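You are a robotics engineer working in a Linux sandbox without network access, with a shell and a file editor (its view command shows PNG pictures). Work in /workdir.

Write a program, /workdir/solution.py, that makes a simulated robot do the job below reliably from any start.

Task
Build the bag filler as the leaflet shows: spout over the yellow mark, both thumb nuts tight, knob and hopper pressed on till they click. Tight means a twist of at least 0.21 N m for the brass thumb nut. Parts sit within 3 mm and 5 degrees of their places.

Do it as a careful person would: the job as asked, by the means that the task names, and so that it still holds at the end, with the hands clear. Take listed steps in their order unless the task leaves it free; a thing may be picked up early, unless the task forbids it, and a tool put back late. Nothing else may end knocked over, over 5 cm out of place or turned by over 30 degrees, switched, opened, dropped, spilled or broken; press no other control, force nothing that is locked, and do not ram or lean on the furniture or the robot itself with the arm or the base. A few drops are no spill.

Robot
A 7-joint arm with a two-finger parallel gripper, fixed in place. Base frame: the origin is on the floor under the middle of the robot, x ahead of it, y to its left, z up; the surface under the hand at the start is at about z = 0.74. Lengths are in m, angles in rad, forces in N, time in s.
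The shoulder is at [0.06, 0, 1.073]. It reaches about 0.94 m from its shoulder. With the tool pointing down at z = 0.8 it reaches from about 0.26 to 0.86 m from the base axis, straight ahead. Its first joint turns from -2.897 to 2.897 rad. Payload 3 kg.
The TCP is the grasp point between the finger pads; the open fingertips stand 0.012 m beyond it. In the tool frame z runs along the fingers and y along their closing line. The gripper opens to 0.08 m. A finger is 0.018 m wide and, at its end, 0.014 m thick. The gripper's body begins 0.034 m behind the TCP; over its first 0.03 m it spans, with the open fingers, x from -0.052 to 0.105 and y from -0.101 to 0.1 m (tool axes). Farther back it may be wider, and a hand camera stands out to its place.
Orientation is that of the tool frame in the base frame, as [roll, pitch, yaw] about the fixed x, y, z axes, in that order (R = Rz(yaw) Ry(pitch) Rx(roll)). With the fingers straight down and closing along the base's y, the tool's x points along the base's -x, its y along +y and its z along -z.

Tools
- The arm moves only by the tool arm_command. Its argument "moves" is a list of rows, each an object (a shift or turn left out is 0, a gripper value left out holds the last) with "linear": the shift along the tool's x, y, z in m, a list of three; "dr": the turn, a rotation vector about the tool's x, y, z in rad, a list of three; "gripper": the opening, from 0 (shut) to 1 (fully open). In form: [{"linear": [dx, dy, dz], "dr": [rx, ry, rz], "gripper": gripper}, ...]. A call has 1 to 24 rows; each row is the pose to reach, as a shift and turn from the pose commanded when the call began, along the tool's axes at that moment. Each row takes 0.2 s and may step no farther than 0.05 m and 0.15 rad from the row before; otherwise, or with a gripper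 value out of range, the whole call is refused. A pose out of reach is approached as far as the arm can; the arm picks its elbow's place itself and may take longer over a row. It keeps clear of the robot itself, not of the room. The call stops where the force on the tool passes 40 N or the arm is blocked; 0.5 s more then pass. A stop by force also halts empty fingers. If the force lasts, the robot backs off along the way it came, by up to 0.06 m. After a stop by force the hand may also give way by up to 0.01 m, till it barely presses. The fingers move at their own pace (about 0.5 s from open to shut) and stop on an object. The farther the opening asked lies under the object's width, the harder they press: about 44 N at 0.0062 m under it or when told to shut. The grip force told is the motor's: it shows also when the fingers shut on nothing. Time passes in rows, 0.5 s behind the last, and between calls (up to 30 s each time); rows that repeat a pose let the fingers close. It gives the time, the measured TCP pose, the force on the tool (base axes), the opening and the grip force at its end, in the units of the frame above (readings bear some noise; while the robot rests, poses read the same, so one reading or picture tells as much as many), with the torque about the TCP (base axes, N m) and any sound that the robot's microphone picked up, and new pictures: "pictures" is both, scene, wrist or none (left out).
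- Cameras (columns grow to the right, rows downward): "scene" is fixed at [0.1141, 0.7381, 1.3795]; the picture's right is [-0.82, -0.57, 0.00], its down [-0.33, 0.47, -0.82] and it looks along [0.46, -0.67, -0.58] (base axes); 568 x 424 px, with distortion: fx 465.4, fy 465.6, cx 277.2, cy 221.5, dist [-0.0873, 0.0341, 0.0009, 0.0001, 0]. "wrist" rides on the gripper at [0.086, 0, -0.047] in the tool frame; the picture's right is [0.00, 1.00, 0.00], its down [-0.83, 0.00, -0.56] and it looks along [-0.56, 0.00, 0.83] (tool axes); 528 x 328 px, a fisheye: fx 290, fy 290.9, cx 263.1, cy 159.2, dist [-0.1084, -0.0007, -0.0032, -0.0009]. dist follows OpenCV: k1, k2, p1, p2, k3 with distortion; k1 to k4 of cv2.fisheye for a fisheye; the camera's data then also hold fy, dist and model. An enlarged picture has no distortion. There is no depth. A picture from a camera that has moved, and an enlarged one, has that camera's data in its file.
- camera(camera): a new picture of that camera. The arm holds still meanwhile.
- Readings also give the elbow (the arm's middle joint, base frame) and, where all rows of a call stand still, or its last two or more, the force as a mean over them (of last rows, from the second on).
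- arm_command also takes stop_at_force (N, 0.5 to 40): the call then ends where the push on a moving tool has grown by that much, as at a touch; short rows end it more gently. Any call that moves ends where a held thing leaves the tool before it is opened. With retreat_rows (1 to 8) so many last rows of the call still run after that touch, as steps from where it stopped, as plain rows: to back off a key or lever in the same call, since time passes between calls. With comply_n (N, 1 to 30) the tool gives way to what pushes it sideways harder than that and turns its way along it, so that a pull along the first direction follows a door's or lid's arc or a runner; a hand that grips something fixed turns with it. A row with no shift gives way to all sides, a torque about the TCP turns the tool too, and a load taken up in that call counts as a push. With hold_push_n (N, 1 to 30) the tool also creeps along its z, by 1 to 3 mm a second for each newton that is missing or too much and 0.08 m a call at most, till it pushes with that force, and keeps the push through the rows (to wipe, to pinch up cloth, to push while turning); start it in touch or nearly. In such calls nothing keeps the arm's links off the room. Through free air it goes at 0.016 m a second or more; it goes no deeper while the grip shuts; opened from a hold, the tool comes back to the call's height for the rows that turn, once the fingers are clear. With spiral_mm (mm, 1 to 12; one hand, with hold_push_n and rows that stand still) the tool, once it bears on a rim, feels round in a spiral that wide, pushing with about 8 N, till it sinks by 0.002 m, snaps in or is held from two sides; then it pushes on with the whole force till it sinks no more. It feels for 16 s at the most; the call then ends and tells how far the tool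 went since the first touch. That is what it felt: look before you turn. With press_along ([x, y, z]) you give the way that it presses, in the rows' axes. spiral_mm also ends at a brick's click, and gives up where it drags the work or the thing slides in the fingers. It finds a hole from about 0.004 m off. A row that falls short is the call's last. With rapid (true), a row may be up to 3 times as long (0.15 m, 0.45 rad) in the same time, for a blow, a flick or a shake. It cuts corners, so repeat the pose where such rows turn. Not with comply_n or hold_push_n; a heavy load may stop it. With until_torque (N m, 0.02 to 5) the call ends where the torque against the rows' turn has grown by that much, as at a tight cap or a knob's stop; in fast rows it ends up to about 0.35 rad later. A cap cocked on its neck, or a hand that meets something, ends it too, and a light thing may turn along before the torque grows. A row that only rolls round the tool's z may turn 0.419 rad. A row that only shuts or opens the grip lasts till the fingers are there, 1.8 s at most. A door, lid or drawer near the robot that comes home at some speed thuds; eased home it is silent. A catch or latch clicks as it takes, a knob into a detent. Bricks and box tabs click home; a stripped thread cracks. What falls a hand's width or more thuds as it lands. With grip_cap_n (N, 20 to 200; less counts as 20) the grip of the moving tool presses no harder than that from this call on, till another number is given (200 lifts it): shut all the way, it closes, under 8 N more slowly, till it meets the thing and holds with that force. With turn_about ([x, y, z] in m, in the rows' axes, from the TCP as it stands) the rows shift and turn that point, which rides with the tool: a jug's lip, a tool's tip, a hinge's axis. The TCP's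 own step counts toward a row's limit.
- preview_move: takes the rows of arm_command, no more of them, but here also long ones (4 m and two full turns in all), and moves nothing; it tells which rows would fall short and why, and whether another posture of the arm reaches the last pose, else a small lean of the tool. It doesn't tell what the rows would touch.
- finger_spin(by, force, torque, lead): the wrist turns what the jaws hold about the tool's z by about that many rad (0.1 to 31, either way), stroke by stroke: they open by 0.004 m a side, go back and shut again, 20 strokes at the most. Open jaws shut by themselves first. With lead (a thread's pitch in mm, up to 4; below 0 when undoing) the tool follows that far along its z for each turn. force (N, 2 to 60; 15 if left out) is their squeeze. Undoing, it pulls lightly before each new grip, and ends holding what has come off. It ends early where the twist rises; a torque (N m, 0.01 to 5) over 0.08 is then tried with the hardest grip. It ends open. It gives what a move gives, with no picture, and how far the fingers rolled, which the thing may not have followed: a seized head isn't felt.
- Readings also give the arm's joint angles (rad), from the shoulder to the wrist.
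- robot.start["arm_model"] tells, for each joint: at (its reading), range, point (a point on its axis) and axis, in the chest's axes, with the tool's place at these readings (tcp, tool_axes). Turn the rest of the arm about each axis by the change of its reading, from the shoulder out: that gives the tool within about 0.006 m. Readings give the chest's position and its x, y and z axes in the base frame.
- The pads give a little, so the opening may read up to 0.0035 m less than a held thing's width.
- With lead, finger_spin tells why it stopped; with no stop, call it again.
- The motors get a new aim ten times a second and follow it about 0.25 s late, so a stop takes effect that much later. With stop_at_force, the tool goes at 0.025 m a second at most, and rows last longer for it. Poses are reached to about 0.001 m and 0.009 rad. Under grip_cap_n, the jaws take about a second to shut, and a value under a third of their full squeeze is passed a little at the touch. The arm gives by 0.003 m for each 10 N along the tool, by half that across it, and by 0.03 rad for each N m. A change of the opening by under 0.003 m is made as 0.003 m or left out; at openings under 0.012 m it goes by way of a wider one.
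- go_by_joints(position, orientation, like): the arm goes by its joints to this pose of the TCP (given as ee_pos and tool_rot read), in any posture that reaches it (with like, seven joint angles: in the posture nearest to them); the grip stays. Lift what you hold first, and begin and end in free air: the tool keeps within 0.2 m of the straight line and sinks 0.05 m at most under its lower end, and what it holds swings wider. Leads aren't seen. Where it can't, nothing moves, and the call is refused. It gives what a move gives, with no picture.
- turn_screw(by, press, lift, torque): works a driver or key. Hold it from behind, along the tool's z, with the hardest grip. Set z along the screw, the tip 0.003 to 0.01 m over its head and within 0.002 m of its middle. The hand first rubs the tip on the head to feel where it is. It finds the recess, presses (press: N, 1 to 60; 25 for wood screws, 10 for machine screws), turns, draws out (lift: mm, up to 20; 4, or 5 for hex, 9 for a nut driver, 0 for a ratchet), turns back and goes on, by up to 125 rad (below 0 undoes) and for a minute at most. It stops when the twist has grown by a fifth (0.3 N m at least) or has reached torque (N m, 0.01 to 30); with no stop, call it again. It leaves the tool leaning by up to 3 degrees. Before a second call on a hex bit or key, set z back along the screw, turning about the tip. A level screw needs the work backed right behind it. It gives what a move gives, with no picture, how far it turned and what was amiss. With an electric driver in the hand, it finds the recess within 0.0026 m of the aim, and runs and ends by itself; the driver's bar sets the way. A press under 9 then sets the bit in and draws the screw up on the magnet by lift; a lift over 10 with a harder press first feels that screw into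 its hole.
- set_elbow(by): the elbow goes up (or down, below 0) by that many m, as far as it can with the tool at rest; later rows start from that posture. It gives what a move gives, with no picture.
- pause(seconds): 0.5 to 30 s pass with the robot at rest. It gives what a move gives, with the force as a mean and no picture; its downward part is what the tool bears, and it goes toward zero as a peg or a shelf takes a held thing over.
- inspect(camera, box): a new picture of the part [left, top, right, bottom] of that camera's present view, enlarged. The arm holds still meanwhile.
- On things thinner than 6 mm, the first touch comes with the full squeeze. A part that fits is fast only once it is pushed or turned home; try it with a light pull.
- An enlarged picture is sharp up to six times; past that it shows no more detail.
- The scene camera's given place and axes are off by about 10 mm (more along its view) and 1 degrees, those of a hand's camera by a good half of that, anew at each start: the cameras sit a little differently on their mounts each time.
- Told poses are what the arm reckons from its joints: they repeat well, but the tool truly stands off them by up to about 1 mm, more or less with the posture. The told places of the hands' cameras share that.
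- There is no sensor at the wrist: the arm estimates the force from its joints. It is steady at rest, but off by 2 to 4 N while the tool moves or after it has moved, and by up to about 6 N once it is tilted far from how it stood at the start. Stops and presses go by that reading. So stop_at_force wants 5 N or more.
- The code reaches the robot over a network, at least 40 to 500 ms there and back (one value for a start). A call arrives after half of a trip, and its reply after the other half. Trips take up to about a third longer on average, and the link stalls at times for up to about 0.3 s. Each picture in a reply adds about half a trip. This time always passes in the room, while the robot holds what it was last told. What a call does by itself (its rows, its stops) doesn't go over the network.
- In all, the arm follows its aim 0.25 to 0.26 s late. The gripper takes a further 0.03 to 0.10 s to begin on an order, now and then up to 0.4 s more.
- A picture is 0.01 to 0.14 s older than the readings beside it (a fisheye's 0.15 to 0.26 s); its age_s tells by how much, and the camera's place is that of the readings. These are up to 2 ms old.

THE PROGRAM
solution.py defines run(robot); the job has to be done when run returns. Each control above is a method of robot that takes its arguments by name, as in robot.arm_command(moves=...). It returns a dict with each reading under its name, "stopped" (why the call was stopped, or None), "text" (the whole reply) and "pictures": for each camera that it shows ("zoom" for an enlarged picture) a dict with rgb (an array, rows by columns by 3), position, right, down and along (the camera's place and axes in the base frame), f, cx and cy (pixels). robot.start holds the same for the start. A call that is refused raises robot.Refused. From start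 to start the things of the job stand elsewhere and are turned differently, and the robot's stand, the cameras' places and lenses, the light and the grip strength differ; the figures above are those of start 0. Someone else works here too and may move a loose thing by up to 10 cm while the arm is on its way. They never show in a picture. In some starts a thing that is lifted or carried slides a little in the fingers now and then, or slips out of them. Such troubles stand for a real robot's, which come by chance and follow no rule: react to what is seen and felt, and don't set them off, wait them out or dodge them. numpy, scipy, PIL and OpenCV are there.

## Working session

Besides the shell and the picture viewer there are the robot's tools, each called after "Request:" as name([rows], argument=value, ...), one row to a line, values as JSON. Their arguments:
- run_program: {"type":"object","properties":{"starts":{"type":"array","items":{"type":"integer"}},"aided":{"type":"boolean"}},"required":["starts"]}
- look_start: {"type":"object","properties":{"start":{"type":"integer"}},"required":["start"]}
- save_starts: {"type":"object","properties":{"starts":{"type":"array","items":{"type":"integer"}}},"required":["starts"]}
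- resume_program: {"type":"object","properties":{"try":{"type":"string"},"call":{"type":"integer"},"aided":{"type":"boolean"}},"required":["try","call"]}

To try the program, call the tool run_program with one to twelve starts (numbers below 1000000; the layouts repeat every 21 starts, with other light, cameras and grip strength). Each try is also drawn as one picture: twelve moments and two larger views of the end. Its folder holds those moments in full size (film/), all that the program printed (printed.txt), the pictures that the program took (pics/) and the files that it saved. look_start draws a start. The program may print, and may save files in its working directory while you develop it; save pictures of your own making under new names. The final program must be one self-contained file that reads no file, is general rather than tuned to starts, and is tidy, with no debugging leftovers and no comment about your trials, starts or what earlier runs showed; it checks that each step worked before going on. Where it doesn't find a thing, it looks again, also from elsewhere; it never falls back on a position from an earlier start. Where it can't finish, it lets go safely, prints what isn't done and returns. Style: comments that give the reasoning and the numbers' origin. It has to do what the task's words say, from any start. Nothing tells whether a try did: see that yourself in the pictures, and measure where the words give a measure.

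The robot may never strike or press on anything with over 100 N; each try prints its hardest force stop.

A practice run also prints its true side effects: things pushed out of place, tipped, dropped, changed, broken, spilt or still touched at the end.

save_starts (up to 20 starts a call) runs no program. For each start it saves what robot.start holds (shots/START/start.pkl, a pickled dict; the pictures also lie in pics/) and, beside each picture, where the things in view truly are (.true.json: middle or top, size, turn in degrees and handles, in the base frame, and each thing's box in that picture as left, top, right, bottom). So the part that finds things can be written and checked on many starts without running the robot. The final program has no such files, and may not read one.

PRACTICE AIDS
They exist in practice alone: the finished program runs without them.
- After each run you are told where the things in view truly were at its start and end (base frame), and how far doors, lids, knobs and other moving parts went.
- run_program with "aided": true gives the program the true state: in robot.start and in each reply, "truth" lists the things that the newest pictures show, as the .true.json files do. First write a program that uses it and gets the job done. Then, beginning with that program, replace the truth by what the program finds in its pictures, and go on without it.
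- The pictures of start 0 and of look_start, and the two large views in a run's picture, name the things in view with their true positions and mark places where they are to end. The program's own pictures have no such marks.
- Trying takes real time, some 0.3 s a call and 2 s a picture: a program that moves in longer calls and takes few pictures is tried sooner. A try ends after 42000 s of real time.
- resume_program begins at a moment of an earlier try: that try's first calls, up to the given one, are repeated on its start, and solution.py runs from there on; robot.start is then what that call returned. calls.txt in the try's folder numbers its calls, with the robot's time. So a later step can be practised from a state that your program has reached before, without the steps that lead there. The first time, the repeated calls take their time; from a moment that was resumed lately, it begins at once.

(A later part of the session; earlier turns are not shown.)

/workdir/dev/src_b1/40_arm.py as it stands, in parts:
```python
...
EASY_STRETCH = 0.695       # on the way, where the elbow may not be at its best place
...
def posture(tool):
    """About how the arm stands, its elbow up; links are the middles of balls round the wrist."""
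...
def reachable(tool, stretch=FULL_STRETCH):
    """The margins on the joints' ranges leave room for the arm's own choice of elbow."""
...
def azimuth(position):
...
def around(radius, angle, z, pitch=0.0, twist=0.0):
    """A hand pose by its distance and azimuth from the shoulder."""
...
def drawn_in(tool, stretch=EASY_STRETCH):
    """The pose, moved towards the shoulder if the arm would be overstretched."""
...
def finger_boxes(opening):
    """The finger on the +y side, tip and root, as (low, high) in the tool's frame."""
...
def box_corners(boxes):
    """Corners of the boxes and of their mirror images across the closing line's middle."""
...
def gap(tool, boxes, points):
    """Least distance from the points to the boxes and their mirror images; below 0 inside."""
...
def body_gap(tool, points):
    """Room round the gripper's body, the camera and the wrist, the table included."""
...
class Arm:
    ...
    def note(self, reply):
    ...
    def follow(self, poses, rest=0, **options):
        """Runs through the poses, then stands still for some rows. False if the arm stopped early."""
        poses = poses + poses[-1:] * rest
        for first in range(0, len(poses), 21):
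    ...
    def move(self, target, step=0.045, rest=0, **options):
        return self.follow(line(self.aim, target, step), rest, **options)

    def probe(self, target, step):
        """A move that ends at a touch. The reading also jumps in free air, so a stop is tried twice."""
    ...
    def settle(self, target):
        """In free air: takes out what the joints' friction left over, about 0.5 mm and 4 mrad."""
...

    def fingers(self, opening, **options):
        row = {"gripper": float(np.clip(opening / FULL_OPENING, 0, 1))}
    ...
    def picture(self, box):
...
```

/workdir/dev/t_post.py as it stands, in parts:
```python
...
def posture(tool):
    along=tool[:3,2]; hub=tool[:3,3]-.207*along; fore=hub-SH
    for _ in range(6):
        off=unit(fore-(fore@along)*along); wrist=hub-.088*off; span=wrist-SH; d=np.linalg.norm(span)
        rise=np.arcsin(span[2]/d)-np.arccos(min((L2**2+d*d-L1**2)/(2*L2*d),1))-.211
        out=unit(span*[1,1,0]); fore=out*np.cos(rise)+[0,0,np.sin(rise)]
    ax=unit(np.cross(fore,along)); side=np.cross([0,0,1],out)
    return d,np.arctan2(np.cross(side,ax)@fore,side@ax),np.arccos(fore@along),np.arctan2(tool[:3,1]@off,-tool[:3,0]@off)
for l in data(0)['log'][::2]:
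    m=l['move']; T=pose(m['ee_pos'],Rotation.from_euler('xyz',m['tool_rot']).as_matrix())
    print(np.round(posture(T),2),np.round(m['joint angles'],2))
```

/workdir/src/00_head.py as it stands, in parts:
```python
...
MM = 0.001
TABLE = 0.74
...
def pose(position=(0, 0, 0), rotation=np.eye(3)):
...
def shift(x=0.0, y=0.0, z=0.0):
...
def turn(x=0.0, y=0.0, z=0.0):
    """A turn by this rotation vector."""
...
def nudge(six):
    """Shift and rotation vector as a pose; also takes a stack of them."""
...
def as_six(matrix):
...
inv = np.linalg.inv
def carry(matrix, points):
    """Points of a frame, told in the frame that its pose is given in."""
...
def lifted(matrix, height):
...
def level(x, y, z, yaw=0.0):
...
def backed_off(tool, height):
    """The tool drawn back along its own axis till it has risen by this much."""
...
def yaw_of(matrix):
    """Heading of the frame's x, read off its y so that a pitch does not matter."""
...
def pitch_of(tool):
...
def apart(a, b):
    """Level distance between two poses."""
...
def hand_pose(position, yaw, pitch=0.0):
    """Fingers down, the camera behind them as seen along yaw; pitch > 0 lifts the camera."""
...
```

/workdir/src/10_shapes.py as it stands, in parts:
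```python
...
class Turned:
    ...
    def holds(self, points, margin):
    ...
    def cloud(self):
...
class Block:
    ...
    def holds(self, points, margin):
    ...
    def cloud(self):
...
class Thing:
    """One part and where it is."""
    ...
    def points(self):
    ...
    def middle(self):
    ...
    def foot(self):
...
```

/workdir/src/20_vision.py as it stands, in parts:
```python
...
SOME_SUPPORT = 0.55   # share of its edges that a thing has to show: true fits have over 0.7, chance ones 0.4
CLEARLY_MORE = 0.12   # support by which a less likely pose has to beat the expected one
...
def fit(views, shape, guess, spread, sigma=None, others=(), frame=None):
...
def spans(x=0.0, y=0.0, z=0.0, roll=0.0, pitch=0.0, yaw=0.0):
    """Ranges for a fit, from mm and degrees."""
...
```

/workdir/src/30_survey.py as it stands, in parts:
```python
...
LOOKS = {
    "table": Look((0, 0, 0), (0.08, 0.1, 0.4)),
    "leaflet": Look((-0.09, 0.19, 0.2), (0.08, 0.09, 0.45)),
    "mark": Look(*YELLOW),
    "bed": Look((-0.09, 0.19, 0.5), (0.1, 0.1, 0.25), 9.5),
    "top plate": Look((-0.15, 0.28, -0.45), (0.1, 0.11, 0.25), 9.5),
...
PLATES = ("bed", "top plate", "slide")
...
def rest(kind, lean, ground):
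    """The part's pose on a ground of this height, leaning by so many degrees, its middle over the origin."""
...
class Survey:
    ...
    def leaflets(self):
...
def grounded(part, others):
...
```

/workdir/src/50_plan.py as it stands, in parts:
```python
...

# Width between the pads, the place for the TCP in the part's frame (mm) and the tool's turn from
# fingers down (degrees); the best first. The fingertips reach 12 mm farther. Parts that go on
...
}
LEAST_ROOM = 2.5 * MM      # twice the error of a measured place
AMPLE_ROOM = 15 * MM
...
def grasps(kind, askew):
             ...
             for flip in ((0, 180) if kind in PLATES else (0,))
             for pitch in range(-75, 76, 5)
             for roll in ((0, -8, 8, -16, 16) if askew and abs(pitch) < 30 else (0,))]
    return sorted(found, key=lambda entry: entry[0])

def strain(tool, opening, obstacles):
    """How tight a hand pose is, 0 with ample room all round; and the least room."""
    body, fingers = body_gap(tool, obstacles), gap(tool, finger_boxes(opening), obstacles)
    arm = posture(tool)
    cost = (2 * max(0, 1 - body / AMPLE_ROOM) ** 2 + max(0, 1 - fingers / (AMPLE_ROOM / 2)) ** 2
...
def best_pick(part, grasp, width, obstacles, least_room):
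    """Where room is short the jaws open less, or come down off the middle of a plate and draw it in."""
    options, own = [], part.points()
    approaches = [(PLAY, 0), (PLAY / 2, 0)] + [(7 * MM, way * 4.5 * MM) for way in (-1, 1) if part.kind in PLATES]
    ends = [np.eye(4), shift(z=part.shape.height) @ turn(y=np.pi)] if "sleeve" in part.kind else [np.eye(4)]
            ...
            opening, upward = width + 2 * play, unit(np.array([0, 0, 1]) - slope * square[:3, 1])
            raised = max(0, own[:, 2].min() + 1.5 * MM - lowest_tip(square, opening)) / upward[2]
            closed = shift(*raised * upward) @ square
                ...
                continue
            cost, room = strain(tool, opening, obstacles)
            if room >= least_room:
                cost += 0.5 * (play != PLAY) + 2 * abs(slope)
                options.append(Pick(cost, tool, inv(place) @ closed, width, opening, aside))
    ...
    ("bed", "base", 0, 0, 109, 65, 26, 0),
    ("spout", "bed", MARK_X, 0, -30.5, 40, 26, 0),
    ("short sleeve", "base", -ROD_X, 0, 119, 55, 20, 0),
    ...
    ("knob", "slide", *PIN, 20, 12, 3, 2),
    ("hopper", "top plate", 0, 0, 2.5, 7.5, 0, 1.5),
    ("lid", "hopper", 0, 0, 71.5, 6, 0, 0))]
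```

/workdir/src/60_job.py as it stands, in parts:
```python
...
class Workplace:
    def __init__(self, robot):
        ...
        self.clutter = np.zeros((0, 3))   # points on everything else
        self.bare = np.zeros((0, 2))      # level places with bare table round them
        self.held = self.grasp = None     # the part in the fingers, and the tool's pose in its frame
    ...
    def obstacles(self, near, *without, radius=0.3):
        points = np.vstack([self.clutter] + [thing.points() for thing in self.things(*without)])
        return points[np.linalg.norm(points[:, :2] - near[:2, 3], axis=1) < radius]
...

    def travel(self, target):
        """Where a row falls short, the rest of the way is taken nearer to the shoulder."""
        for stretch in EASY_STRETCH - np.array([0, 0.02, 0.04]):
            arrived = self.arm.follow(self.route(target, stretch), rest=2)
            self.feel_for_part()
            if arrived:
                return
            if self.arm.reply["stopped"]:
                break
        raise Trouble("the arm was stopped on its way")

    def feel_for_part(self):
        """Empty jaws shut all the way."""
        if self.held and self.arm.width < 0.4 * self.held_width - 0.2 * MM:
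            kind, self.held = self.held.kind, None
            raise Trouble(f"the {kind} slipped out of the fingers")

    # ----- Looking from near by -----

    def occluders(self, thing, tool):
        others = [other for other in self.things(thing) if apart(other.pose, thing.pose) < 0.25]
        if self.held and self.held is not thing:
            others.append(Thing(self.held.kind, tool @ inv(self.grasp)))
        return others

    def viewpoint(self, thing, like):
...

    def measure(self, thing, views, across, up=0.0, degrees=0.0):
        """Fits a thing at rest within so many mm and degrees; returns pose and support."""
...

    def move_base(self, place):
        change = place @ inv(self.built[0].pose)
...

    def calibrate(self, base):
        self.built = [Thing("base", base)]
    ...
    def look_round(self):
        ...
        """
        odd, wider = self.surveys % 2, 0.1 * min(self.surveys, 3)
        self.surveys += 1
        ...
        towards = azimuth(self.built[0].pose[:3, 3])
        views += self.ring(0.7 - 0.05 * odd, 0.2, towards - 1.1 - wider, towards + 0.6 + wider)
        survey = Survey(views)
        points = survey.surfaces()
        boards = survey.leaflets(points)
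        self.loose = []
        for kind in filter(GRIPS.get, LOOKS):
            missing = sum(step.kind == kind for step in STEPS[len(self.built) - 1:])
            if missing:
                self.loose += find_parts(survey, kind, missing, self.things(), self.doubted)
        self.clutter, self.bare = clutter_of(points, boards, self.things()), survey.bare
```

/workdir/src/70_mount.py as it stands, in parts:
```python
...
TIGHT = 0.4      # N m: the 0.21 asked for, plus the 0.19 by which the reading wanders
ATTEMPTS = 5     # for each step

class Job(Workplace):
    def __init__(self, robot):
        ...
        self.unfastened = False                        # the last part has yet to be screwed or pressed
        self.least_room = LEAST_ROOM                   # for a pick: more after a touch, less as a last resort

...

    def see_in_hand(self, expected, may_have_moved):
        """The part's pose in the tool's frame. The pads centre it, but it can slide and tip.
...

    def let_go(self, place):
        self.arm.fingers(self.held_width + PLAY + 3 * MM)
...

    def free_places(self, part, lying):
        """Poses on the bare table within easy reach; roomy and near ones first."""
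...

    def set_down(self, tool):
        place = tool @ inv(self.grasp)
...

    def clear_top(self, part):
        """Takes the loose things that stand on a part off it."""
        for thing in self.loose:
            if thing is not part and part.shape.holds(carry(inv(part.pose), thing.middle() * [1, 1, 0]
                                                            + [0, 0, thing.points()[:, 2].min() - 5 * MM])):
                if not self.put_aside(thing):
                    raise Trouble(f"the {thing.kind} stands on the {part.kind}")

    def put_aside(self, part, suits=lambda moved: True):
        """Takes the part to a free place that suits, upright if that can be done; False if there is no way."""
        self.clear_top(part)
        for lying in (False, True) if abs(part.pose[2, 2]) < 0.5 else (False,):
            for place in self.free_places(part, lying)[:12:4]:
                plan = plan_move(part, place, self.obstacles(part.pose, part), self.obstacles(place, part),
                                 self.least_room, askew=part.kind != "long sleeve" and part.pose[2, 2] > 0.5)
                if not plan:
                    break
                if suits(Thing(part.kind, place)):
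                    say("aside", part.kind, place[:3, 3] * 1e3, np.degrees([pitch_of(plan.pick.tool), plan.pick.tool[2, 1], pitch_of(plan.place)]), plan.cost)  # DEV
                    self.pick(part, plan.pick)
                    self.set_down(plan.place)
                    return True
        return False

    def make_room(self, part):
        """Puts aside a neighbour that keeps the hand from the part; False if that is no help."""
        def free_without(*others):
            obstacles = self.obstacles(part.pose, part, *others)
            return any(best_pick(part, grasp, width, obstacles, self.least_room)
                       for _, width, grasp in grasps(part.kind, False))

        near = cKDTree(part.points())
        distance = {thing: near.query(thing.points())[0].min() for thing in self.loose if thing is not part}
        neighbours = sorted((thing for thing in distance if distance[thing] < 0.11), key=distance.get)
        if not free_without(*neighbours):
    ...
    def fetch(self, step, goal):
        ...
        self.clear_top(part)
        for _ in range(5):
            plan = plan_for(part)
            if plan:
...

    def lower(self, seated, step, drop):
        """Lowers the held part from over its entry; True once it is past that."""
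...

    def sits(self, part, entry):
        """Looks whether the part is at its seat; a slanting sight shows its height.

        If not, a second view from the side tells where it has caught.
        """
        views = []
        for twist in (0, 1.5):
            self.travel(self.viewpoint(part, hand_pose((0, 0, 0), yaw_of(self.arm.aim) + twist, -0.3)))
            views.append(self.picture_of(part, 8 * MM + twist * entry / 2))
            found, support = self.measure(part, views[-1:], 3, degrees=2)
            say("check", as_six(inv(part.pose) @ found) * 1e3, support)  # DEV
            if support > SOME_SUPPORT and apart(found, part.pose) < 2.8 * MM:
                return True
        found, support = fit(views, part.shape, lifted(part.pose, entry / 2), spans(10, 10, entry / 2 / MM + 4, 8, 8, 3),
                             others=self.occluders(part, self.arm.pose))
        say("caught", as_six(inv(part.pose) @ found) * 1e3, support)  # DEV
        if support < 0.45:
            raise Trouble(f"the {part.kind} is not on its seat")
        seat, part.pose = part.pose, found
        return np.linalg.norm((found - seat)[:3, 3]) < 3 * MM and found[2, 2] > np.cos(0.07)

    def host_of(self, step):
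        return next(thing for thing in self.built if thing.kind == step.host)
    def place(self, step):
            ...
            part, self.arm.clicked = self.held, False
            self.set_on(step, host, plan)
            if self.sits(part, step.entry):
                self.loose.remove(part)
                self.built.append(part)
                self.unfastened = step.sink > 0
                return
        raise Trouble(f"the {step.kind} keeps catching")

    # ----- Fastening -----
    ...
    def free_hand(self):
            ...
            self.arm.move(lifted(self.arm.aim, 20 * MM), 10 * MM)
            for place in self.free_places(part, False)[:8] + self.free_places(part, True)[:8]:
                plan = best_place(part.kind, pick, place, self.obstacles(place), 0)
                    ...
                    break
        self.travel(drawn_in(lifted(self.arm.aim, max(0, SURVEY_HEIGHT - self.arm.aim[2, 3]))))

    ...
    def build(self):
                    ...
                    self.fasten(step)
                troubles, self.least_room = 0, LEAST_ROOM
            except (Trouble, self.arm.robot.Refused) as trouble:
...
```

```bash
cd /workdir && python3 - <<'E'
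def sub(f,a,b,n=1):
    s=open(f).read(); assert s.count(a)>=1,(f,a); open(f,'w').write(s.replace(a,b) if n==0 else s.replace(a,b,n))
def between(f,a,b,new):
    s=open(f).read(); i=s.index(a); j=s.index(b,i) if b else len(s); open(f,'w').write(s[:i]+new+s[j:])
f='src/40_arm.py'
sub(f,'''    def fingers(self, opening, **options):''','''    def untwist(self):
        """Brings the elbow back into the plane of shoulder and hand. Only for high up in free air."""
        joints = np.array(self.reply["joint angles"])
        joints[[0, 2, 4]] = azimuth(self.pose[:3, 3]), 0, 0
        self.note(self.robot.go_by_joints(position=self.reply["ee_pos"], orientation=self.reply["tool_rot"],
                                          like=joints.tolist()))
        self.aim = self.pose

    def fingers(self, opening, **options):''')
f='src/50_plan.py'
between(f,'# Width between the pads','LEAST_ROOM = ','''# Width between the pads; the place for the TCP in the part's frame (mm); the range of the tool's
# pitch and its other turns from fingers down (degrees); the best first. The fingertips reach 12 mm
# farther. Parts that go on beside a rod's tip are gripped high, so that the palm stays over the
# tip. The hopper is wider than the jaws and is pinched by its wall. At a pinch the slide is taken
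# by its tab, and a lying sleeve by its ends. The steep pitches are for parts that have fallen over.
Grip = namedtuple("Grip", "width x y z pitches yaw roll", defaults=[(0, 75), 0, 0])
FROM_ABOVE, SLANTING, FROM_BELOW = (0, 35), (35, 75), (105, 180)
ALONG_PLATE = (0, -20, 20, -35, 35, -50, 50, -65, 65)
GRIPS = {
    "long sleeve": [Grip(20, 0, 0, 93, FROM_ABOVE), Grip(20, 0, 0, 68, SLANTING), Grip(20, 0, 0, 48, (75, 90))],
    "short sleeve": [Grip(20, 0, 0, 27), Grip(20, 0, 0, 22), Grip(20, 0, 0, 13.5, (75, 90)), Grip(27, 0, 0, 13.5, roll=90)],
    "bed": [Grip(56, x, 0, 13.5) for x in ALONG_PLATE],
    "top plate": [Grip(52, x, 0, 13.5) for x in ALONG_PLATE],
    "spout": [Grip(41, 0, 0, 42, FROM_ABOVE), Grip(33, 0, 0, 18, (35, 105)), Grip(32, 0, 0, 10, FROM_BELOW)],
    "slide": [Grip(44, -8, 0, 27), Grip(44, -30, 0, 27), Grip(27, 25.5, -42, 22, yaw=90)],
    "nut": [Grip(29.5, 0, 0, 17), Grip(29.5, 0, 0, 10.5, (75, 105)), Grip(29.5, 0, 0, 0, FROM_BELOW)],
    "knob": [Grip(27, 0, 0, 23, (0, 105))],
    "hopper": [Grip(3, 0, 43.5, 73), Grip(3, 0, -43.5, 73), Grip(48, 0, 0, 6, FROM_BELOW)],
    "lid": [Grip(24, 0, 0, 27)],
}
''')
sub(f,"             for pitch in range(-75, 76, 5)\n","             for pitch in range(-175, 181, 5) if grip.pitches[0] <= abs(pitch) <= grip.pitches[1]\n")
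between(f,'def strain(','    arm = posture(tool)','''def strain(tool, opening, obstacles, floor=TABLE):
    """How tight a hand pose is, 0 with ample room all round; and the least room.

    The floor is what a part rests on; the fingertips are kept off it by other means.
    """
    body, fingers = body_gap(tool, obstacles), gap(tool, finger_boxes(opening), obstacles[obstacles[:, 2] > floor + MM])
''')
sub(f,"    options, own = [], part.points()\n","    options, own, foot = [], part.points(), part.foot()\n")
sub(f,"raised = max(0, own[:, 2].min() + 1.5 * MM","raised = max(0, foot + 1.5 * MM")
sub(f,'''            cost, room = strain(tool, opening, obstacles)
            if room >= least_room:
''','''            cost, room = strain(tool, opening, obstacles, foot)
            if tool[2, 2] > -0.98 and room >= least_room:
                # A slanting hand needs more room on its way in and out than where it stands.
                way = [backed_off(tool, 20 * MM), backed_off(tool, 45 * MM), lifted(tool, 45 * MM), lifted(tool, 90 * MM)]
                room = min(room, *(strain(passed, opening, obstacles)[1] for passed in way))
            if room >= least_room:
''')
sub(f,'MARK_X, 0, -30.5, 40, 26, 0)','MARK_X, 0, -31.5, 41, 27, 0)')
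sub(f,'0, 0, 2.5, 7.5, 0, 1.5)','0, 0, 1.5, 8.5, 0, 1.5)')

f='src/60_job.py'
sub(f,'''        self.bare = np.zeros''','''        self.touched = np.zeros((0, 3))   # where the fingertips may have met something unseen
        self.lost = None                  # the part that last went missing, where it did
        self.bare = np.zeros''')
sub(f,"np.vstack([self.clutter] + [thing","np.vstack([self.clutter, self.touched] + [thing")
between(f,'    def travel(self','    # ----- Looking from near by','''    def travel(self, target):
        """Where a row falls short, the rest of the way is taken nearer to the shoulder."""
        arm = self.arm
        for stretch in EASY_STRETCH - np.array([0, 0.02, 0.04]):
            # Joints 1 and 3 creep in opposite senses on each round trip, till joint 1 meets its end.
            if abs(arm.reply["joint angles"][2]) > 1.1:
                arm.follow(self.route(drawn_in(lifted(arm.aim, 1.13 - arm.aim[2, 3]), 0.56), stretch))
                self.feel_for_part()
                if arm.pose[2, 3] > 1.05:
                    arm.untwist()
            arrived = arm.follow(self.route(target, stretch), rest=2)
            self.feel_for_part()
            if arrived:
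                return
            if arm.reply["stopped"]:
                break
        raise Trouble("the arm was stopped on its way")

    def feel_for_part(self):
        """Empty jaws shut all the way."""
        if self.held and (self.arm.width < 0.4 * self.held_width - 0.2 * MM or "left the tool" in self.arm.reply["text"]):
            self.lost, self.held = Thing(self.held.kind, self.arm.pose @ inv(self.grasp)), None
            raise Trouble(f"the {self.lost.kind} slipped out of the fingers")

''')
between(f,'    def measure(self','    def move_base','''    def measure(self, thing, views, across, up):
        """Fits a thing at rest within so many mm; returns pose and support."""
        lean = thing.lean()
        turns = 4 if thing.kind in (*PLATES, "base") else 20 * (30 < lean < 150)
        tilts = 5 * (thing in self.loose and np.abs(lean - np.array(LOOKS[thing.kind].leans)).min() > 1)
        return fit(views, thing.shape, thing.pose, spans(across, across, up, tilts, tilts, turns),
                   others=self.occluders(thing, self.arm.pose), frame=shift(*thing.middle()))

    def look_at(self, thing, like, across):
        """The pose of a thing at about its known height, or None; and the views taken.

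        If it doesn't show well from the first side, a wider view from a second one is tried.
        """
        views = []
        for twist, margin in ((0, 8 * MM), (1.5, 30 * MM)):
            self.travel(self.viewpoint(thing, turn(z=twist) @ like))
            views.append(self.picture_of(thing, margin))
            found, support = self.measure(thing, views[-1:], across, 2.5)
            say("look", thing.kind, as_six(inv(thing.pose) @ found) * 1e3, support)  # DEV
            if support > 0.5:
                return self.levelled(thing, found, thing.pose[2, 3], views[-1:]), views
        return None, views

    def levelled(self, thing, found, z, views):
        """One view tells a height only to 1 mm. Where it is known, a second fit is held to it."""
        before, thing.pose = thing.pose, lifted(found, z - found[2, 3])
        found, thing.pose = self.measure(thing, views, 3, 0)[0], before
        return found

''')
sub(f,'''    def calibrate(self, base):''','''    def views_round(self, place):
        """Views from all sides, slanting by 30 degrees: these also show what lies under the assembly."""
        views = []
        for twist in np.arange(-2, 4) * np.pi / 3 + 0.3:
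            above = level(*place[:2, 3], SURVEY_HEIGHT, azimuth(place[:3, 3]) + twist) @ shift(-0.14)
            tool = drawn_in(above @ turn(y=np.pi))
            if reachable(tool):
                self.travel(tool)
                views.append(self.arm.picture(SURVEY_BOX))
        return views

    def calibrate(self, base):''')
between(f,'        views += self.ring(0.7',None,'''        views += self.ring(0.7 - 0.05 * odd, 0.2, towards - 1.1 - wider, towards + 0.6 + wider)
        if self.lost:
            views += self.views_round(self.lost.pose)
        self.take_stock(Survey(views))

    def take_stock(self, survey):
        before = self.loose + [self.lost] * bool(self.lost)

        def penalty(part):
            """For being far from where such a part was, and for each time that a closer look found none."""
            distance = min([apart(other.pose, part.pose) for other in before if other.kind == part.kind], default=0)
            doubts = sum(other.kind == part.kind and apart(other.pose, part.pose) < 15 * MM for other in self.doubted)
            return np.clip(distance - 0.12, 0, 0.25) + 0.3 * doubts

        boards = survey.leaflets()
        self.loose = []
        for kind in filter(GRIPS.get, LOOKS):
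            missing = sum(step.kind == kind for step in STEPS[len(self.built) - 1:])
            if missing:
                self.loose += find_parts(survey, kind, missing, self.things(), self.built, penalty)
        self.clutter = np.vstack([survey.clutter(self.things() + boards)] + [board.points() for board in boards])
        self.bare = survey.bare
''')
sub(f,"odd, wider = self.surveys % 2, 0.1 * min(self.surveys, 3)","odd, wider = self.surveys % 2, 0.1 * (self.surveys % 3)")

f='src/70_mount.py'
sub(f,"ATTEMPTS = 5 ","ATTEMPTS = 8 ")
sub(f,"# for a pick: more after a touch, less as a last resort","# for a pick; less as a last resort")
between(f,'    def see_in_hand','    def let_go','''    def see_in_hand(self, expected):
        """The part's pose in the tool's frame, its support, and how far that is from the expected.

        The pads centre it, but it can slide and tip. A round part's tilt is hard to see, so a
        change has to fit clearly better than none.
        """
        part, tool = self.held, self.arm.pose
        part.pose = tool @ expected
        views = [self.picture_of(part, 12 * MM)]
        twist = 0.7 * (part.kind in PLATES)
        found, support = fit(views, part.shape, part.pose, spans(1.5, 1, 1.5, yaw=twist),
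                             spans(0.5, 0.5, 0.5, pitch=0.2, yaw=twist), frame=tool)
        for reach in (6, 16):
            other, rival = fit(views, part.shape, part.pose, spans(reach, 1, reach, pitch=reach, yaw=twist), frame=tool)
            if rival > support + CLEARLY_MORE:
                found, support = other, rival
        corners = part.shape.corners
        return inv(tool) @ found, support, np.linalg.norm(carry(found, corners) - carry(part.pose, corners), axis=1).max()

    def follow_slide(self):
        """Corrects the grasp by what the part has moved since it was gripped; True if it has.

        Comparing with the first sight cancels the fit's bias along the line of sight.
        """
        seen, support, moved = self.see_in_hand(self.first_sight)
        say("slide", as_six(seen @ inv(self.first_sight)) * 1e3, support, moved * 1e3)  # DEV
        if support < 0.55 * self.first_support:
            self.arm.move(self.arm.aim)
            self.feel_for_part()
            raise Trouble(f"the {self.held.kind} is no longer as it was gripped")
        if moved > 1.2 * MM:
            self.grasp, self.first_sight = inv(seen) @ self.first_sight @ self.grasp, seen
        return moved > 1.2 * MM

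    def aim_at(self, part):
        """Measures a part from over it. A plate that was shifted along itself still meets many of its
        edges where they were, so plates are sought farther round."""
        views = [self.picture_of(part, 14 * MM)]
        found, support = self.measure(part, views, 40 if part.kind in PLATES else 12, 10)
        say("hover", (found - part.pose)[:3, 3] * 1e3, support, part.foot(), part.lean())  # DEV
        if support < SOME_SUPPORT:
            self.doubted.append(part)
        if support < SOME_SUPPORT or apart(found, part.pose) > 14 * MM:
            raise Trouble(f"the {part.kind} is not where it was seen")
        part.pose = self.levelled(part, found, grounded(Thing(part.kind, found), self.things(part))[2, 3], views)

    def pick(self, part, pick):
        arm = self.arm
        reach = pick.grasp @ shift(y=pick.aside)
        part.pose = pick.tool @ inv(reach)
        arm.fingers(pick.opening)
        self.travel(backed_off(pick.tool, part.points()[:, 2].max() + 35 * MM - pick.tool[2, 3]))
        self.aim_at(part)
        tool = part.pose @ reach
        if arm.probe(backed_off(tool, 15 * MM), 12 * MM):
            arm.settle(backed_off(tool, 15 * MM))
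            arm.probe(tool, 4 * MM)
        if np.linalg.norm((arm.pose - tool)[:3, 3]) > 2.5 * MM:
            tips = box_corners(finger_boxes(pick.opening)[:1])
            self.touched = np.vstack([self.touched, carry(arm.pose, tips[tips[:, 2] > 0])])
            arm.move(backed_off(arm.aim, 30 * MM), 15 * MM)
            raise Trouble(f"the fingers did not get round the {part.kind}")
        arm.fingers(0, grip_cap_n=30 if part.kind == "hopper" else 200)   # its wall is thin plastic
        say("grip", arm.width * 1e3, arm.reply["gripper_force"], arm.reply["force"], as_six(inv(tool) @ arm.pose) * 1e3)  # DEV
        if abs(arm.width - pick.width + MM) > 3.5 * MM or arm.width < 0.5 * MM:
            arm.fingers(pick.opening)
            arm.move(backed_off(arm.aim, 30 * MM), 15 * MM)
            self.doubted.append(part)
            raise Trouble(f"what the fingers felt was not the {part.kind}")
        # Where the hand stands off its aim, the part lies that much off, unless the pads centre it.
        self.grasp = pick.grasp @ nudge(as_six(inv(tool) @ arm.pose) * [1, 0, 1, 0, 1, 0])
        self.held, self.held_width = part, arm.width
        self.first_sight, self.first_support, off = self.see_in_hand(inv(self.grasp))
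        say("first", as_six(self.first_sight @ self.grasp) * 1e3, self.first_support, off * 1e3)  # DEV
        if off > 3 * MM:
            self.grasp = inv(self.first_sight)
        arm.move(lifted(tool, 30 * MM), 10 * MM)   # slowly off a peg (22 mm high) that it may stand on
        self.feel_for_part()

''')
between(f,'    def free_places','    def set_down','''    def free_places(self, part, lean):
        """Level frames on the floor under bare table within easy reach; roomy and near ones first."""
        taken, bare = cKDTree(self.obstacles(part.pose, part, radius=2.0)[:, :2]), cKDTree(self.bare)
        resting = carry(rest(part.kind, lean, TABLE), part.shape.cloud[::7])
        places = []
        for radius, angle in itertools.product(np.arange(0.36, 0.66, 0.04), np.arange(-1.5, 1.5, 0.1)):
            for twist in (0, np.pi / 2) if part.kind in PLATES else (0,):
                place = level(*around(radius, angle, 0)[:3, 3], angle + twist)
                ground = carry(place, resting)[:, :2]
                free = taken.query(ground)[0].min()
                if free > 25 * MM and bare.query(ground)[0].max() < 15 * MM:
                    places.append((apart(place, part.pose) - 6 * min(free, 0.11) + abs(radius - 0.5), place))
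        return [place for _, place in sorted(places, key=lambda pair: pair[0])]

''')
between(f,'    def clear_top','    def make_room','''    def clear_top(self, part):
        """Takes the loose things that stand on a part off it."""
        for thing in self.loose:
            if thing is not part and part.shape.holds(carry(inv(part.pose), [*thing.middle()[:2], thing.foot() - 5 * MM])):
                if not self.put_aside(thing):
                    raise Trouble(f"the {thing.kind} stands on the {part.kind}")

    def put_aside(self, part, suits=lambda moved: True):
        """Takes the part to a free place, as near to upright as can be; False if there is no way.

        So close to the table the hand can't turn by a right angle. A squat part is then let go still
        leaning, within the 27 degrees from which even the knob tips back onto its foot.
        """
        self.clear_top(part)
        kind, now, obstacles = part.kind, part.lean(), self.obstacles(part.pose, part)
        for lean in (lean for lean in LOOKS[kind].leans if lean < now + 25):
            places = self.free_places(part, lean)[:12:4]
            for short in (0, 10, 20, 35)[:1 if now - lean < 45 or kind == "long sleeve" else 4 if lean else 3]:
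                for place in places:
                    plan = plan_move(part, place @ rest(kind, lean + short, TABLE), obstacles, self.obstacles(place, part),
                                     self.least_room, askew=kind != "long sleeve" and now < 45)
                    if not plan:
                        break
                    moved = Thing(kind, place @ rest(kind, lean, TABLE))
                    if lean or suits(moved):
                        say("aside", kind, place[:2, 3] * 1e3, np.degrees([pitch_of(plan.pick.tool), plan.pick.tool[2, 1], pitch_of(plan.place)]), now, lean, short, plan.cost)  # DEV
                        self.pick(part, plan.pick)
                        self.set_down(plan.place)
                        if short:
                            part.pose = moved.pose
                        return True
        return False

''')
between(f,'        for _ in range(5):\n            plan = plan_for(part)','    def lower(','''        for _ in range(6):
            plan = plan_for(part)
            # A fallen part is best stood up first; only the short sleeve is squared well enough by the pads.
            if not (plan and (part.lean() < 1 or part.kind == "short sleeve")) and self.put_aside(part, plan_for):
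                continue
            if plan:
                say("plan", plan.cost, np.degrees([pitch_of(plan.pick.tool), pitch_of(plan.place)]), plan.drop * 1e3, posture(plan.pick.tool).stretch * 1e3, plan.pick.grasp[:3, 3] * 1e3, plan.pick.aside * 1e3)  # DEV
                self.pick(part, plan.pick)
                return plan
            if not self.make_room(part):
                break
        self.doubted.append(part)
        self.least_room, self.touched = MM, self.touched[:0]
        raise Trouble(f"there is no way to grip the {part.kind}")

    # ----- Mounting -----

    def find_host(self, host, like):
        """One view errs by about 1 mm, so a small difference is only taken by half."""
        found, _ = self.look_at(host, like, 8 if host.kind == "base" else 3)
        if found is None:
            raise Trouble(f"the {host.kind} is not where it was")
        change = inv(host.pose) @ found
        say("host", as_six(change) * 1e3)  # DEV
        if np.abs(carry(change, host.shape.corners) - host.shape.corners).max() < 3 * MM:
            found = host.pose @ nudge(as_six(change) / 2)
        if host is self.built[0]:
            self.move_base(found)
        host.pose = found

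''')
between(f,'    def sits(','    def host_of','''    def sits(self, part, entry):
        """Looks whether the part is at its seat; a slanting sight shows its height.

        If it isn't, but has caught above it or beside it, it is given that pose.
        """
        seat = part.pose
        found, views = self.look_at(part, hand_pose((0, 0, 0), yaw_of(self.arm.aim), -0.3), 8)
        if found is None:
            rise = min(entry, 40 * MM) / 2
            found, support = fit(views, part.shape, lifted(seat, rise), spans(12, 12, rise / MM + 4, 10, 10, 4),
                                 others=self.occluders(part, self.arm.pose))
            say("caught", as_six(inv(part.pose) @ found) * 1e3, support)  # DEV
            if support < SOME_SUPPORT:
                self.lost = part
                raise Trouble(f"the {part.kind} is not on its seat")
        say("check", as_six(inv(part.pose) @ found) * 1e3)  # DEV
        if np.linalg.norm((found - seat)[:3, 3]) < 2.8 * MM and found[2, 2] > np.cos(0.07):
            return True
        part.pose = found
        return False

''')
sub(f,'''            self.set_on(step, host, plan)
''','''            try:
                self.set_on(step, host, plan)
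            except Trouble:
                # What slips out right over its seat may well have dropped into it.
                if self.held or apart(self.lost.pose, host.pose @ step.seat) > 20 * MM:
                    raise
                part.pose = host.pose @ step.seat
''')
between(f,'            for place in self.free_places(part, False)','        self.travel(drawn_in(lifted(self.arm.aim, max','''            places = [place @ rest(part.kind, lean, TABLE)
                      for lean in LOOKS[part.kind].leans for place in self.free_places(part, lean)[:8]]
            for place in places:
                plan = best_place(part.kind, pick, place, self.obstacles(place), 0.02)
                if plan:
                    self.travel(lifted(plan.place, 40 * MM))
                    self.arm.probe(lifted(plan.place, plan.drop or -MM), 3 * MM)
                    self.let_go(place)
                    break
''')
sub(f,"troubles, self.least_room = 0, LEAST_ROOM","troubles, self.least_room, self.touched = 0, LEAST_ROOM, self.touched[:0]")
E
grep -n "rest=" src/*.py | head -3; sed -i 's/rest=\([0-9]\)/still=\1/g; s/poses\[-1:\] \* rest/poses[-1:] * still/; s/step), rest, \*\*options/step), still, **options/' src/*.py; grep -n "still" src/*.py | cut -c1-140 | head -20
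```

```text
src/40_arm.py:133:    def follow(self, poses, rest=0, **options):
src/40_arm.py:146:    def move(self, target, step=0.045, rest=0, **options):
src/40_arm.py:151:        return any(self.move(target, step, rest=1, stop_at_force=GUARD) for _ in range(2))
src/40_arm.py:10:FULL_STRETCH = 0.714       # shoulder to wrist, with the elbow still a little bent
src/40_arm.py:133:    def follow(self, poses, still=0, **options):
src/40_arm.py:134:        """Runs through the poses, then stands still for some rows. False if the arm stopped early."""
src/40_arm.py:135:        poses = poses + poses[-1:] * still
src/40_arm.py:146:    def move(self, target, step=0.045, still=0, **options):
src/40_arm.py:147:        return self.follow(line(self.aim, target, step), still, **options)
src/40_arm.py:151:        return any(self.move(target, step, still=1, stop_at_force=GUARD) for _ in range(2))
src/40_arm.py:176:            self.move(target, still=1)
src/60_job.py:23:        self.loose = []                   # parts still to be mounted
src/60_job.py:83:            arrived = arm.follow(self.route(target, stretch), still=2)
src/70_mount.py:54:        """Measures a part from over it. A plate that was shifted along itself still meets many of its
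src/70_mount.py:136:        So close to the table the hand can't turn by a right angle. A squat part is then let go still
src/70_mount.py:235:            arm.move(lifted(arm.pose, end - height()), 4 * MM, still=1, stop_at_force=GUARD)
src/70_mount.py:357:            if arm.clicked or not arm.move(lifted(tool, -depth), 1.5 * MM, still=1):
```

```bash
cd /workdir && ls -la . src dev | head -120 && wc -l src/*.py && cat build.py
```

```text
.:
total 136
drwxr-xr-x  8 agent agent  4096 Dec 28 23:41 .
drwxr-xr-x 22 root  root   4096 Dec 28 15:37 ..
-rw-r--r--  1 agent agent  1061 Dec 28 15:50 ana.py
-rw-r--r--  1 agent agent   511 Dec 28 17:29 build.py
drwxr-xr-x  3 agent agent  4096 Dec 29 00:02 dev
-rw-r--r--  1 agent agent   523 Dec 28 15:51 mont.py
drwxr-xr-x  2 agent agent  4096 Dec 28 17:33 pics
drwxr-xr-x 38 agent agent  4096 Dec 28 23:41 runs
drwxr-xr-x 30 agent agent  4096 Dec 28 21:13 shots
-rw-r--r--  1 agent agent 87736 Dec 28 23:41 solution.py
drwxr-xr-x  2 agent agent  4096 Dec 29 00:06 src
drwxr-xr-x  3 agent agent  4096 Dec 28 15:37 start0

dev:
total 15736
drwxr-xr-x 3 agent agent   4096 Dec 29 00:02 .
drwxr-xr-x 8 agent agent   4096 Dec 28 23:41 ..
-rw-r--r-- 1 agent agent    134 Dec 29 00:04 a.txt
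-rw-r--r-- 1 agent agent    149 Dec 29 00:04 b.txt
-rw-r--r-- 1 agent agent   4010 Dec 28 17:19 cal.pkl
-rw-r--r-- 1 agent agent   2272 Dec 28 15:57 cal0.py
-rw-r--r-- 1 agent agent   1939 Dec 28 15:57 cal1.py
-rw-r--r-- 1 agent agent    903 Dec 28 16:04 cal2.py
-rw-r--r-- 1 agent agent    775 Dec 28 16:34 closeups.pkl
-rw-r--r-- 1 agent agent   3712 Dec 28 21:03 debug.py
-rw-r--r-- 1 agent agent  16393 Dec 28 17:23 id_0.pkl
-rw-r--r-- 1 agent agent  16546 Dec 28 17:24 id_12.pkl
-rw-r--r-- 1 agent agent   5871 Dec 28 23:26 lib.py
-rw-r--r-- 1 agent agent    224 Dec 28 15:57 m0.npy
-rw-r--r-- 1 agent agent   1960 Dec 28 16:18 meas.py
-rw-r--r-- 1 agent agent    860 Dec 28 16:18 meas2.py
drwxr-xr-x 2 agent agent   4096 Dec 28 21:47 src_b1
-rw-r--r-- 1 agent agent    553 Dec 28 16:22 t3.py
-rw-r--r-- 1 agent agent    727 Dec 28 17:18 t_cal.py
-rw-r--r-- 1 agent agent   1479 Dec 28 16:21 t_cal2.py
-rw-r--r-- 1 agent agent    962 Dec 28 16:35 t_cal3.py
-rw-r--r-- 1 agent agent    748 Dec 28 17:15 t_cal4.py
-rw-r--r-- 1 agent agent   1229 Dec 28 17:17 t_col.py
-rw-r--r-- 1 agent agent   1166 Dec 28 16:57 t_dbg.py
-rw-r--r-- 1 agent agent    512 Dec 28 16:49 t_hand.py
-rw-r--r-- 1 agent agent   1352 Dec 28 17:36 t_id.py
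-rw-r--r-- 1 agent agent    499 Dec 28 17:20 t_id2.py
-rw-r--r-- 1 agent agent   2777 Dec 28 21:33 t_mock.py
-rw-r--r-- 1 agent agent   1385 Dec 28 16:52 t_plan.py
-rw-r--r-- 1 agent agent   1092 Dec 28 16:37 t_post.py
-rw-r--r-- 1 agent agent    556 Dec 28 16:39 t_prof.py
-rw-r--r-- 1 agent agent    667 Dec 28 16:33 t_reach.py
-rw-r--r-- 1 agent agent    926 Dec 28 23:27 t_s.py
-rw-r--r-- 1 agent agent   1028 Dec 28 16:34 t_shapes.py
-rw-r--r-- 1 agent agent    251 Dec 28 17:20 t_surv.py
-rw-r--r-- 1 agent agent   1508 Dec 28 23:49 t_surv2.py
-rw-r--r-- 1 agent agent   1174 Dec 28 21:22 t_world.py
-rw-r--r-- 1 agent agent    408 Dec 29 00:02 t_x.py
-rw-r--r-- 1 agent agent   1801 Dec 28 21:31 t_x2.py
-rw-r--r-- 1 agent agent    895 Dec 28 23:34 t_y.py
-rw-r--r-- 1 agent agent   2783 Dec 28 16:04 v0.py
-rw-r--r-- 1 agent agent 595960 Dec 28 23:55 w0.pkl
-rw-r--r-- 1 agent agent 506520 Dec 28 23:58 w10.pkl
-rw-r--r-- 1 agent agent 514372 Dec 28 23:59 w12.pkl
-rw-r--r-- 1 agent agent 419064 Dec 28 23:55 w13.pkl
-rw-r--r-- 1 agent agent 415224 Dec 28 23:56 w14.pkl
-rw-r--r-- 1 agent agent 438384 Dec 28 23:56 w15.pkl
-rw-r--r-- 1 agent agent 482640 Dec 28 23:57 w17.pkl
-rw-r--r-- 1 agent agent 518248 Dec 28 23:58 w18.pkl
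-rw-r--r-- 1 agent agent 551760 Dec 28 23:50 w22.pkl
-rw-r--r-- 1 agent agent 525624 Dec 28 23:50 w23.pkl
-rw-r--r-- 1 agent agent 367944 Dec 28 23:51 w24.pkl
-rw-r--r-- 1 agent agent 546568 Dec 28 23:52 w25.pkl
-rw-r--r-- 1 agent agent 535576 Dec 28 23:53 w26.pkl
-rw-r--r-- 1 agent agent 557536 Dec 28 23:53 w27.pkl
-rw-r--r-- 1 agent agent 541504 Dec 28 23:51 w28.pkl
-rw-r--r-- 1 agent agent 391672 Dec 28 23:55 w3.pkl
-rw-r--r-- 1 agent agent 544528 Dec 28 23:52 w31.pkl
-rw-r--r-- 1 agent agent 562056 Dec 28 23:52 w33.pkl
-rw-r--r-- 1 agent agent 421400 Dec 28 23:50 w35.pkl
-rw-r--r-- 1 agent agent 435288 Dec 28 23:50 w37.pkl
-rw-r--r-- 1 agent agent 547080 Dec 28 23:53 w39.pkl
-rw-r--r-- 1 agent agent 507712 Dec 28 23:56 w4.pkl
-rw-r--r-- 1 agent agent 614504 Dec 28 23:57 w5.pkl
-rw-r--r-- 1 agent agent 412872 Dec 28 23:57 w8.pkl
-rw-r--r-- 1 agent agent 314577 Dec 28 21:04 world0.pkl
-rw-r--r-- 1 agent agent 327713 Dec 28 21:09 world10.pkl
-rw-r--r-- 1 agent agent 324369 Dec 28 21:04 world12.pkl
-rw-r--r-- 1 agent agent 325137 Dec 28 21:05 world13.pkl
-rw-r--r-- 1 agent agent 315673 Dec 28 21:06 world14.pkl
-rw-r--r-- 1 agent agent 338041 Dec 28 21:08 world15.pkl
-rw-r--r-- 1 agent agent 296193 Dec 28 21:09 world17.pkl
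-rw-r--r-- 1 agent agent 334353 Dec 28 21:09 world18.pkl
-rw-r--r-- 1 agent agent 310273 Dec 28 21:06 world3.pkl
-rw-r--r-- 1 agent agent 319217 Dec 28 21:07 world4.pkl
-rw-r--r-- 1 agent agent 329641 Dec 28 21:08 world5.pkl
-rw-r--r-- 1 agent agent 331193 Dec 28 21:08 world8.pkl
-rw-r--r-- 1 agent agent    981 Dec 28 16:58 x_aided.py
-rw-r--r-- 1 agent agent    836 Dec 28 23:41 x_elbow.py
-rw-r--r-- 1 agent agent    772 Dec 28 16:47 x_hand.py
-rw-r--r-- 1 agent agent   1364 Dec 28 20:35 x_nut.py

src:
total 120
drwxr-xr-x 2 agent agent  4096 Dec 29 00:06 .
drwxr-xr-x 8 agent agent  4096 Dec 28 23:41 ..
-rw-r--r-- 1 agent agent  3439 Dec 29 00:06 00_head.py
-rw-r--r-- 1 agent agent  9197 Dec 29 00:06 10_shapes.py
-rw-r--r-- 1 agent agent 12208 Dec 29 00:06 20_vision.py
-rw-r--r-- 1 agent agent 19277 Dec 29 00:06 30_survey.py
-rw-r--r-- 1 agent agent 10244 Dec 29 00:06 40_arm.py
-rw-r--r-- 1 agent agent  8270 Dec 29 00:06 50_plan.py
-rw-r--r-- 1 agent agent 13263 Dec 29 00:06 60_job.py
-rw-r--r-- 1 agent agent 21460 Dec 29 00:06 70_mount.py
  113 src/00_head.py
  197 src/10_shapes.py
  244 src/20_vision.py
  323 src/30_survey.py
  212 src/40_arm.py
  146 src/50_plan.py
  247 src/60_job.py
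  424 src/70_mount.py
 1906 total
"""python3 build.py            -> final, lines marked '# DEV' dropped
   python3 build.py extras...  -> dev build"""
import glob,sys
files=sorted(glob.glob('/workdir/src/*.py'))
def source(dev): return '\n'.join(''.join(l for l in open(f) if dev or not l.rstrip().endswith('# DEV')).rstrip('\n')+'\n' for f in files)
if __name__=='__main__':
    s=source(len(sys.argv)>1)
    for extra in sys.argv[1:]: s+='\n\n'+open(extra).read()
    open('/workdir/solution.py','w').write(s); compile(s,'solution.py','exec')
```

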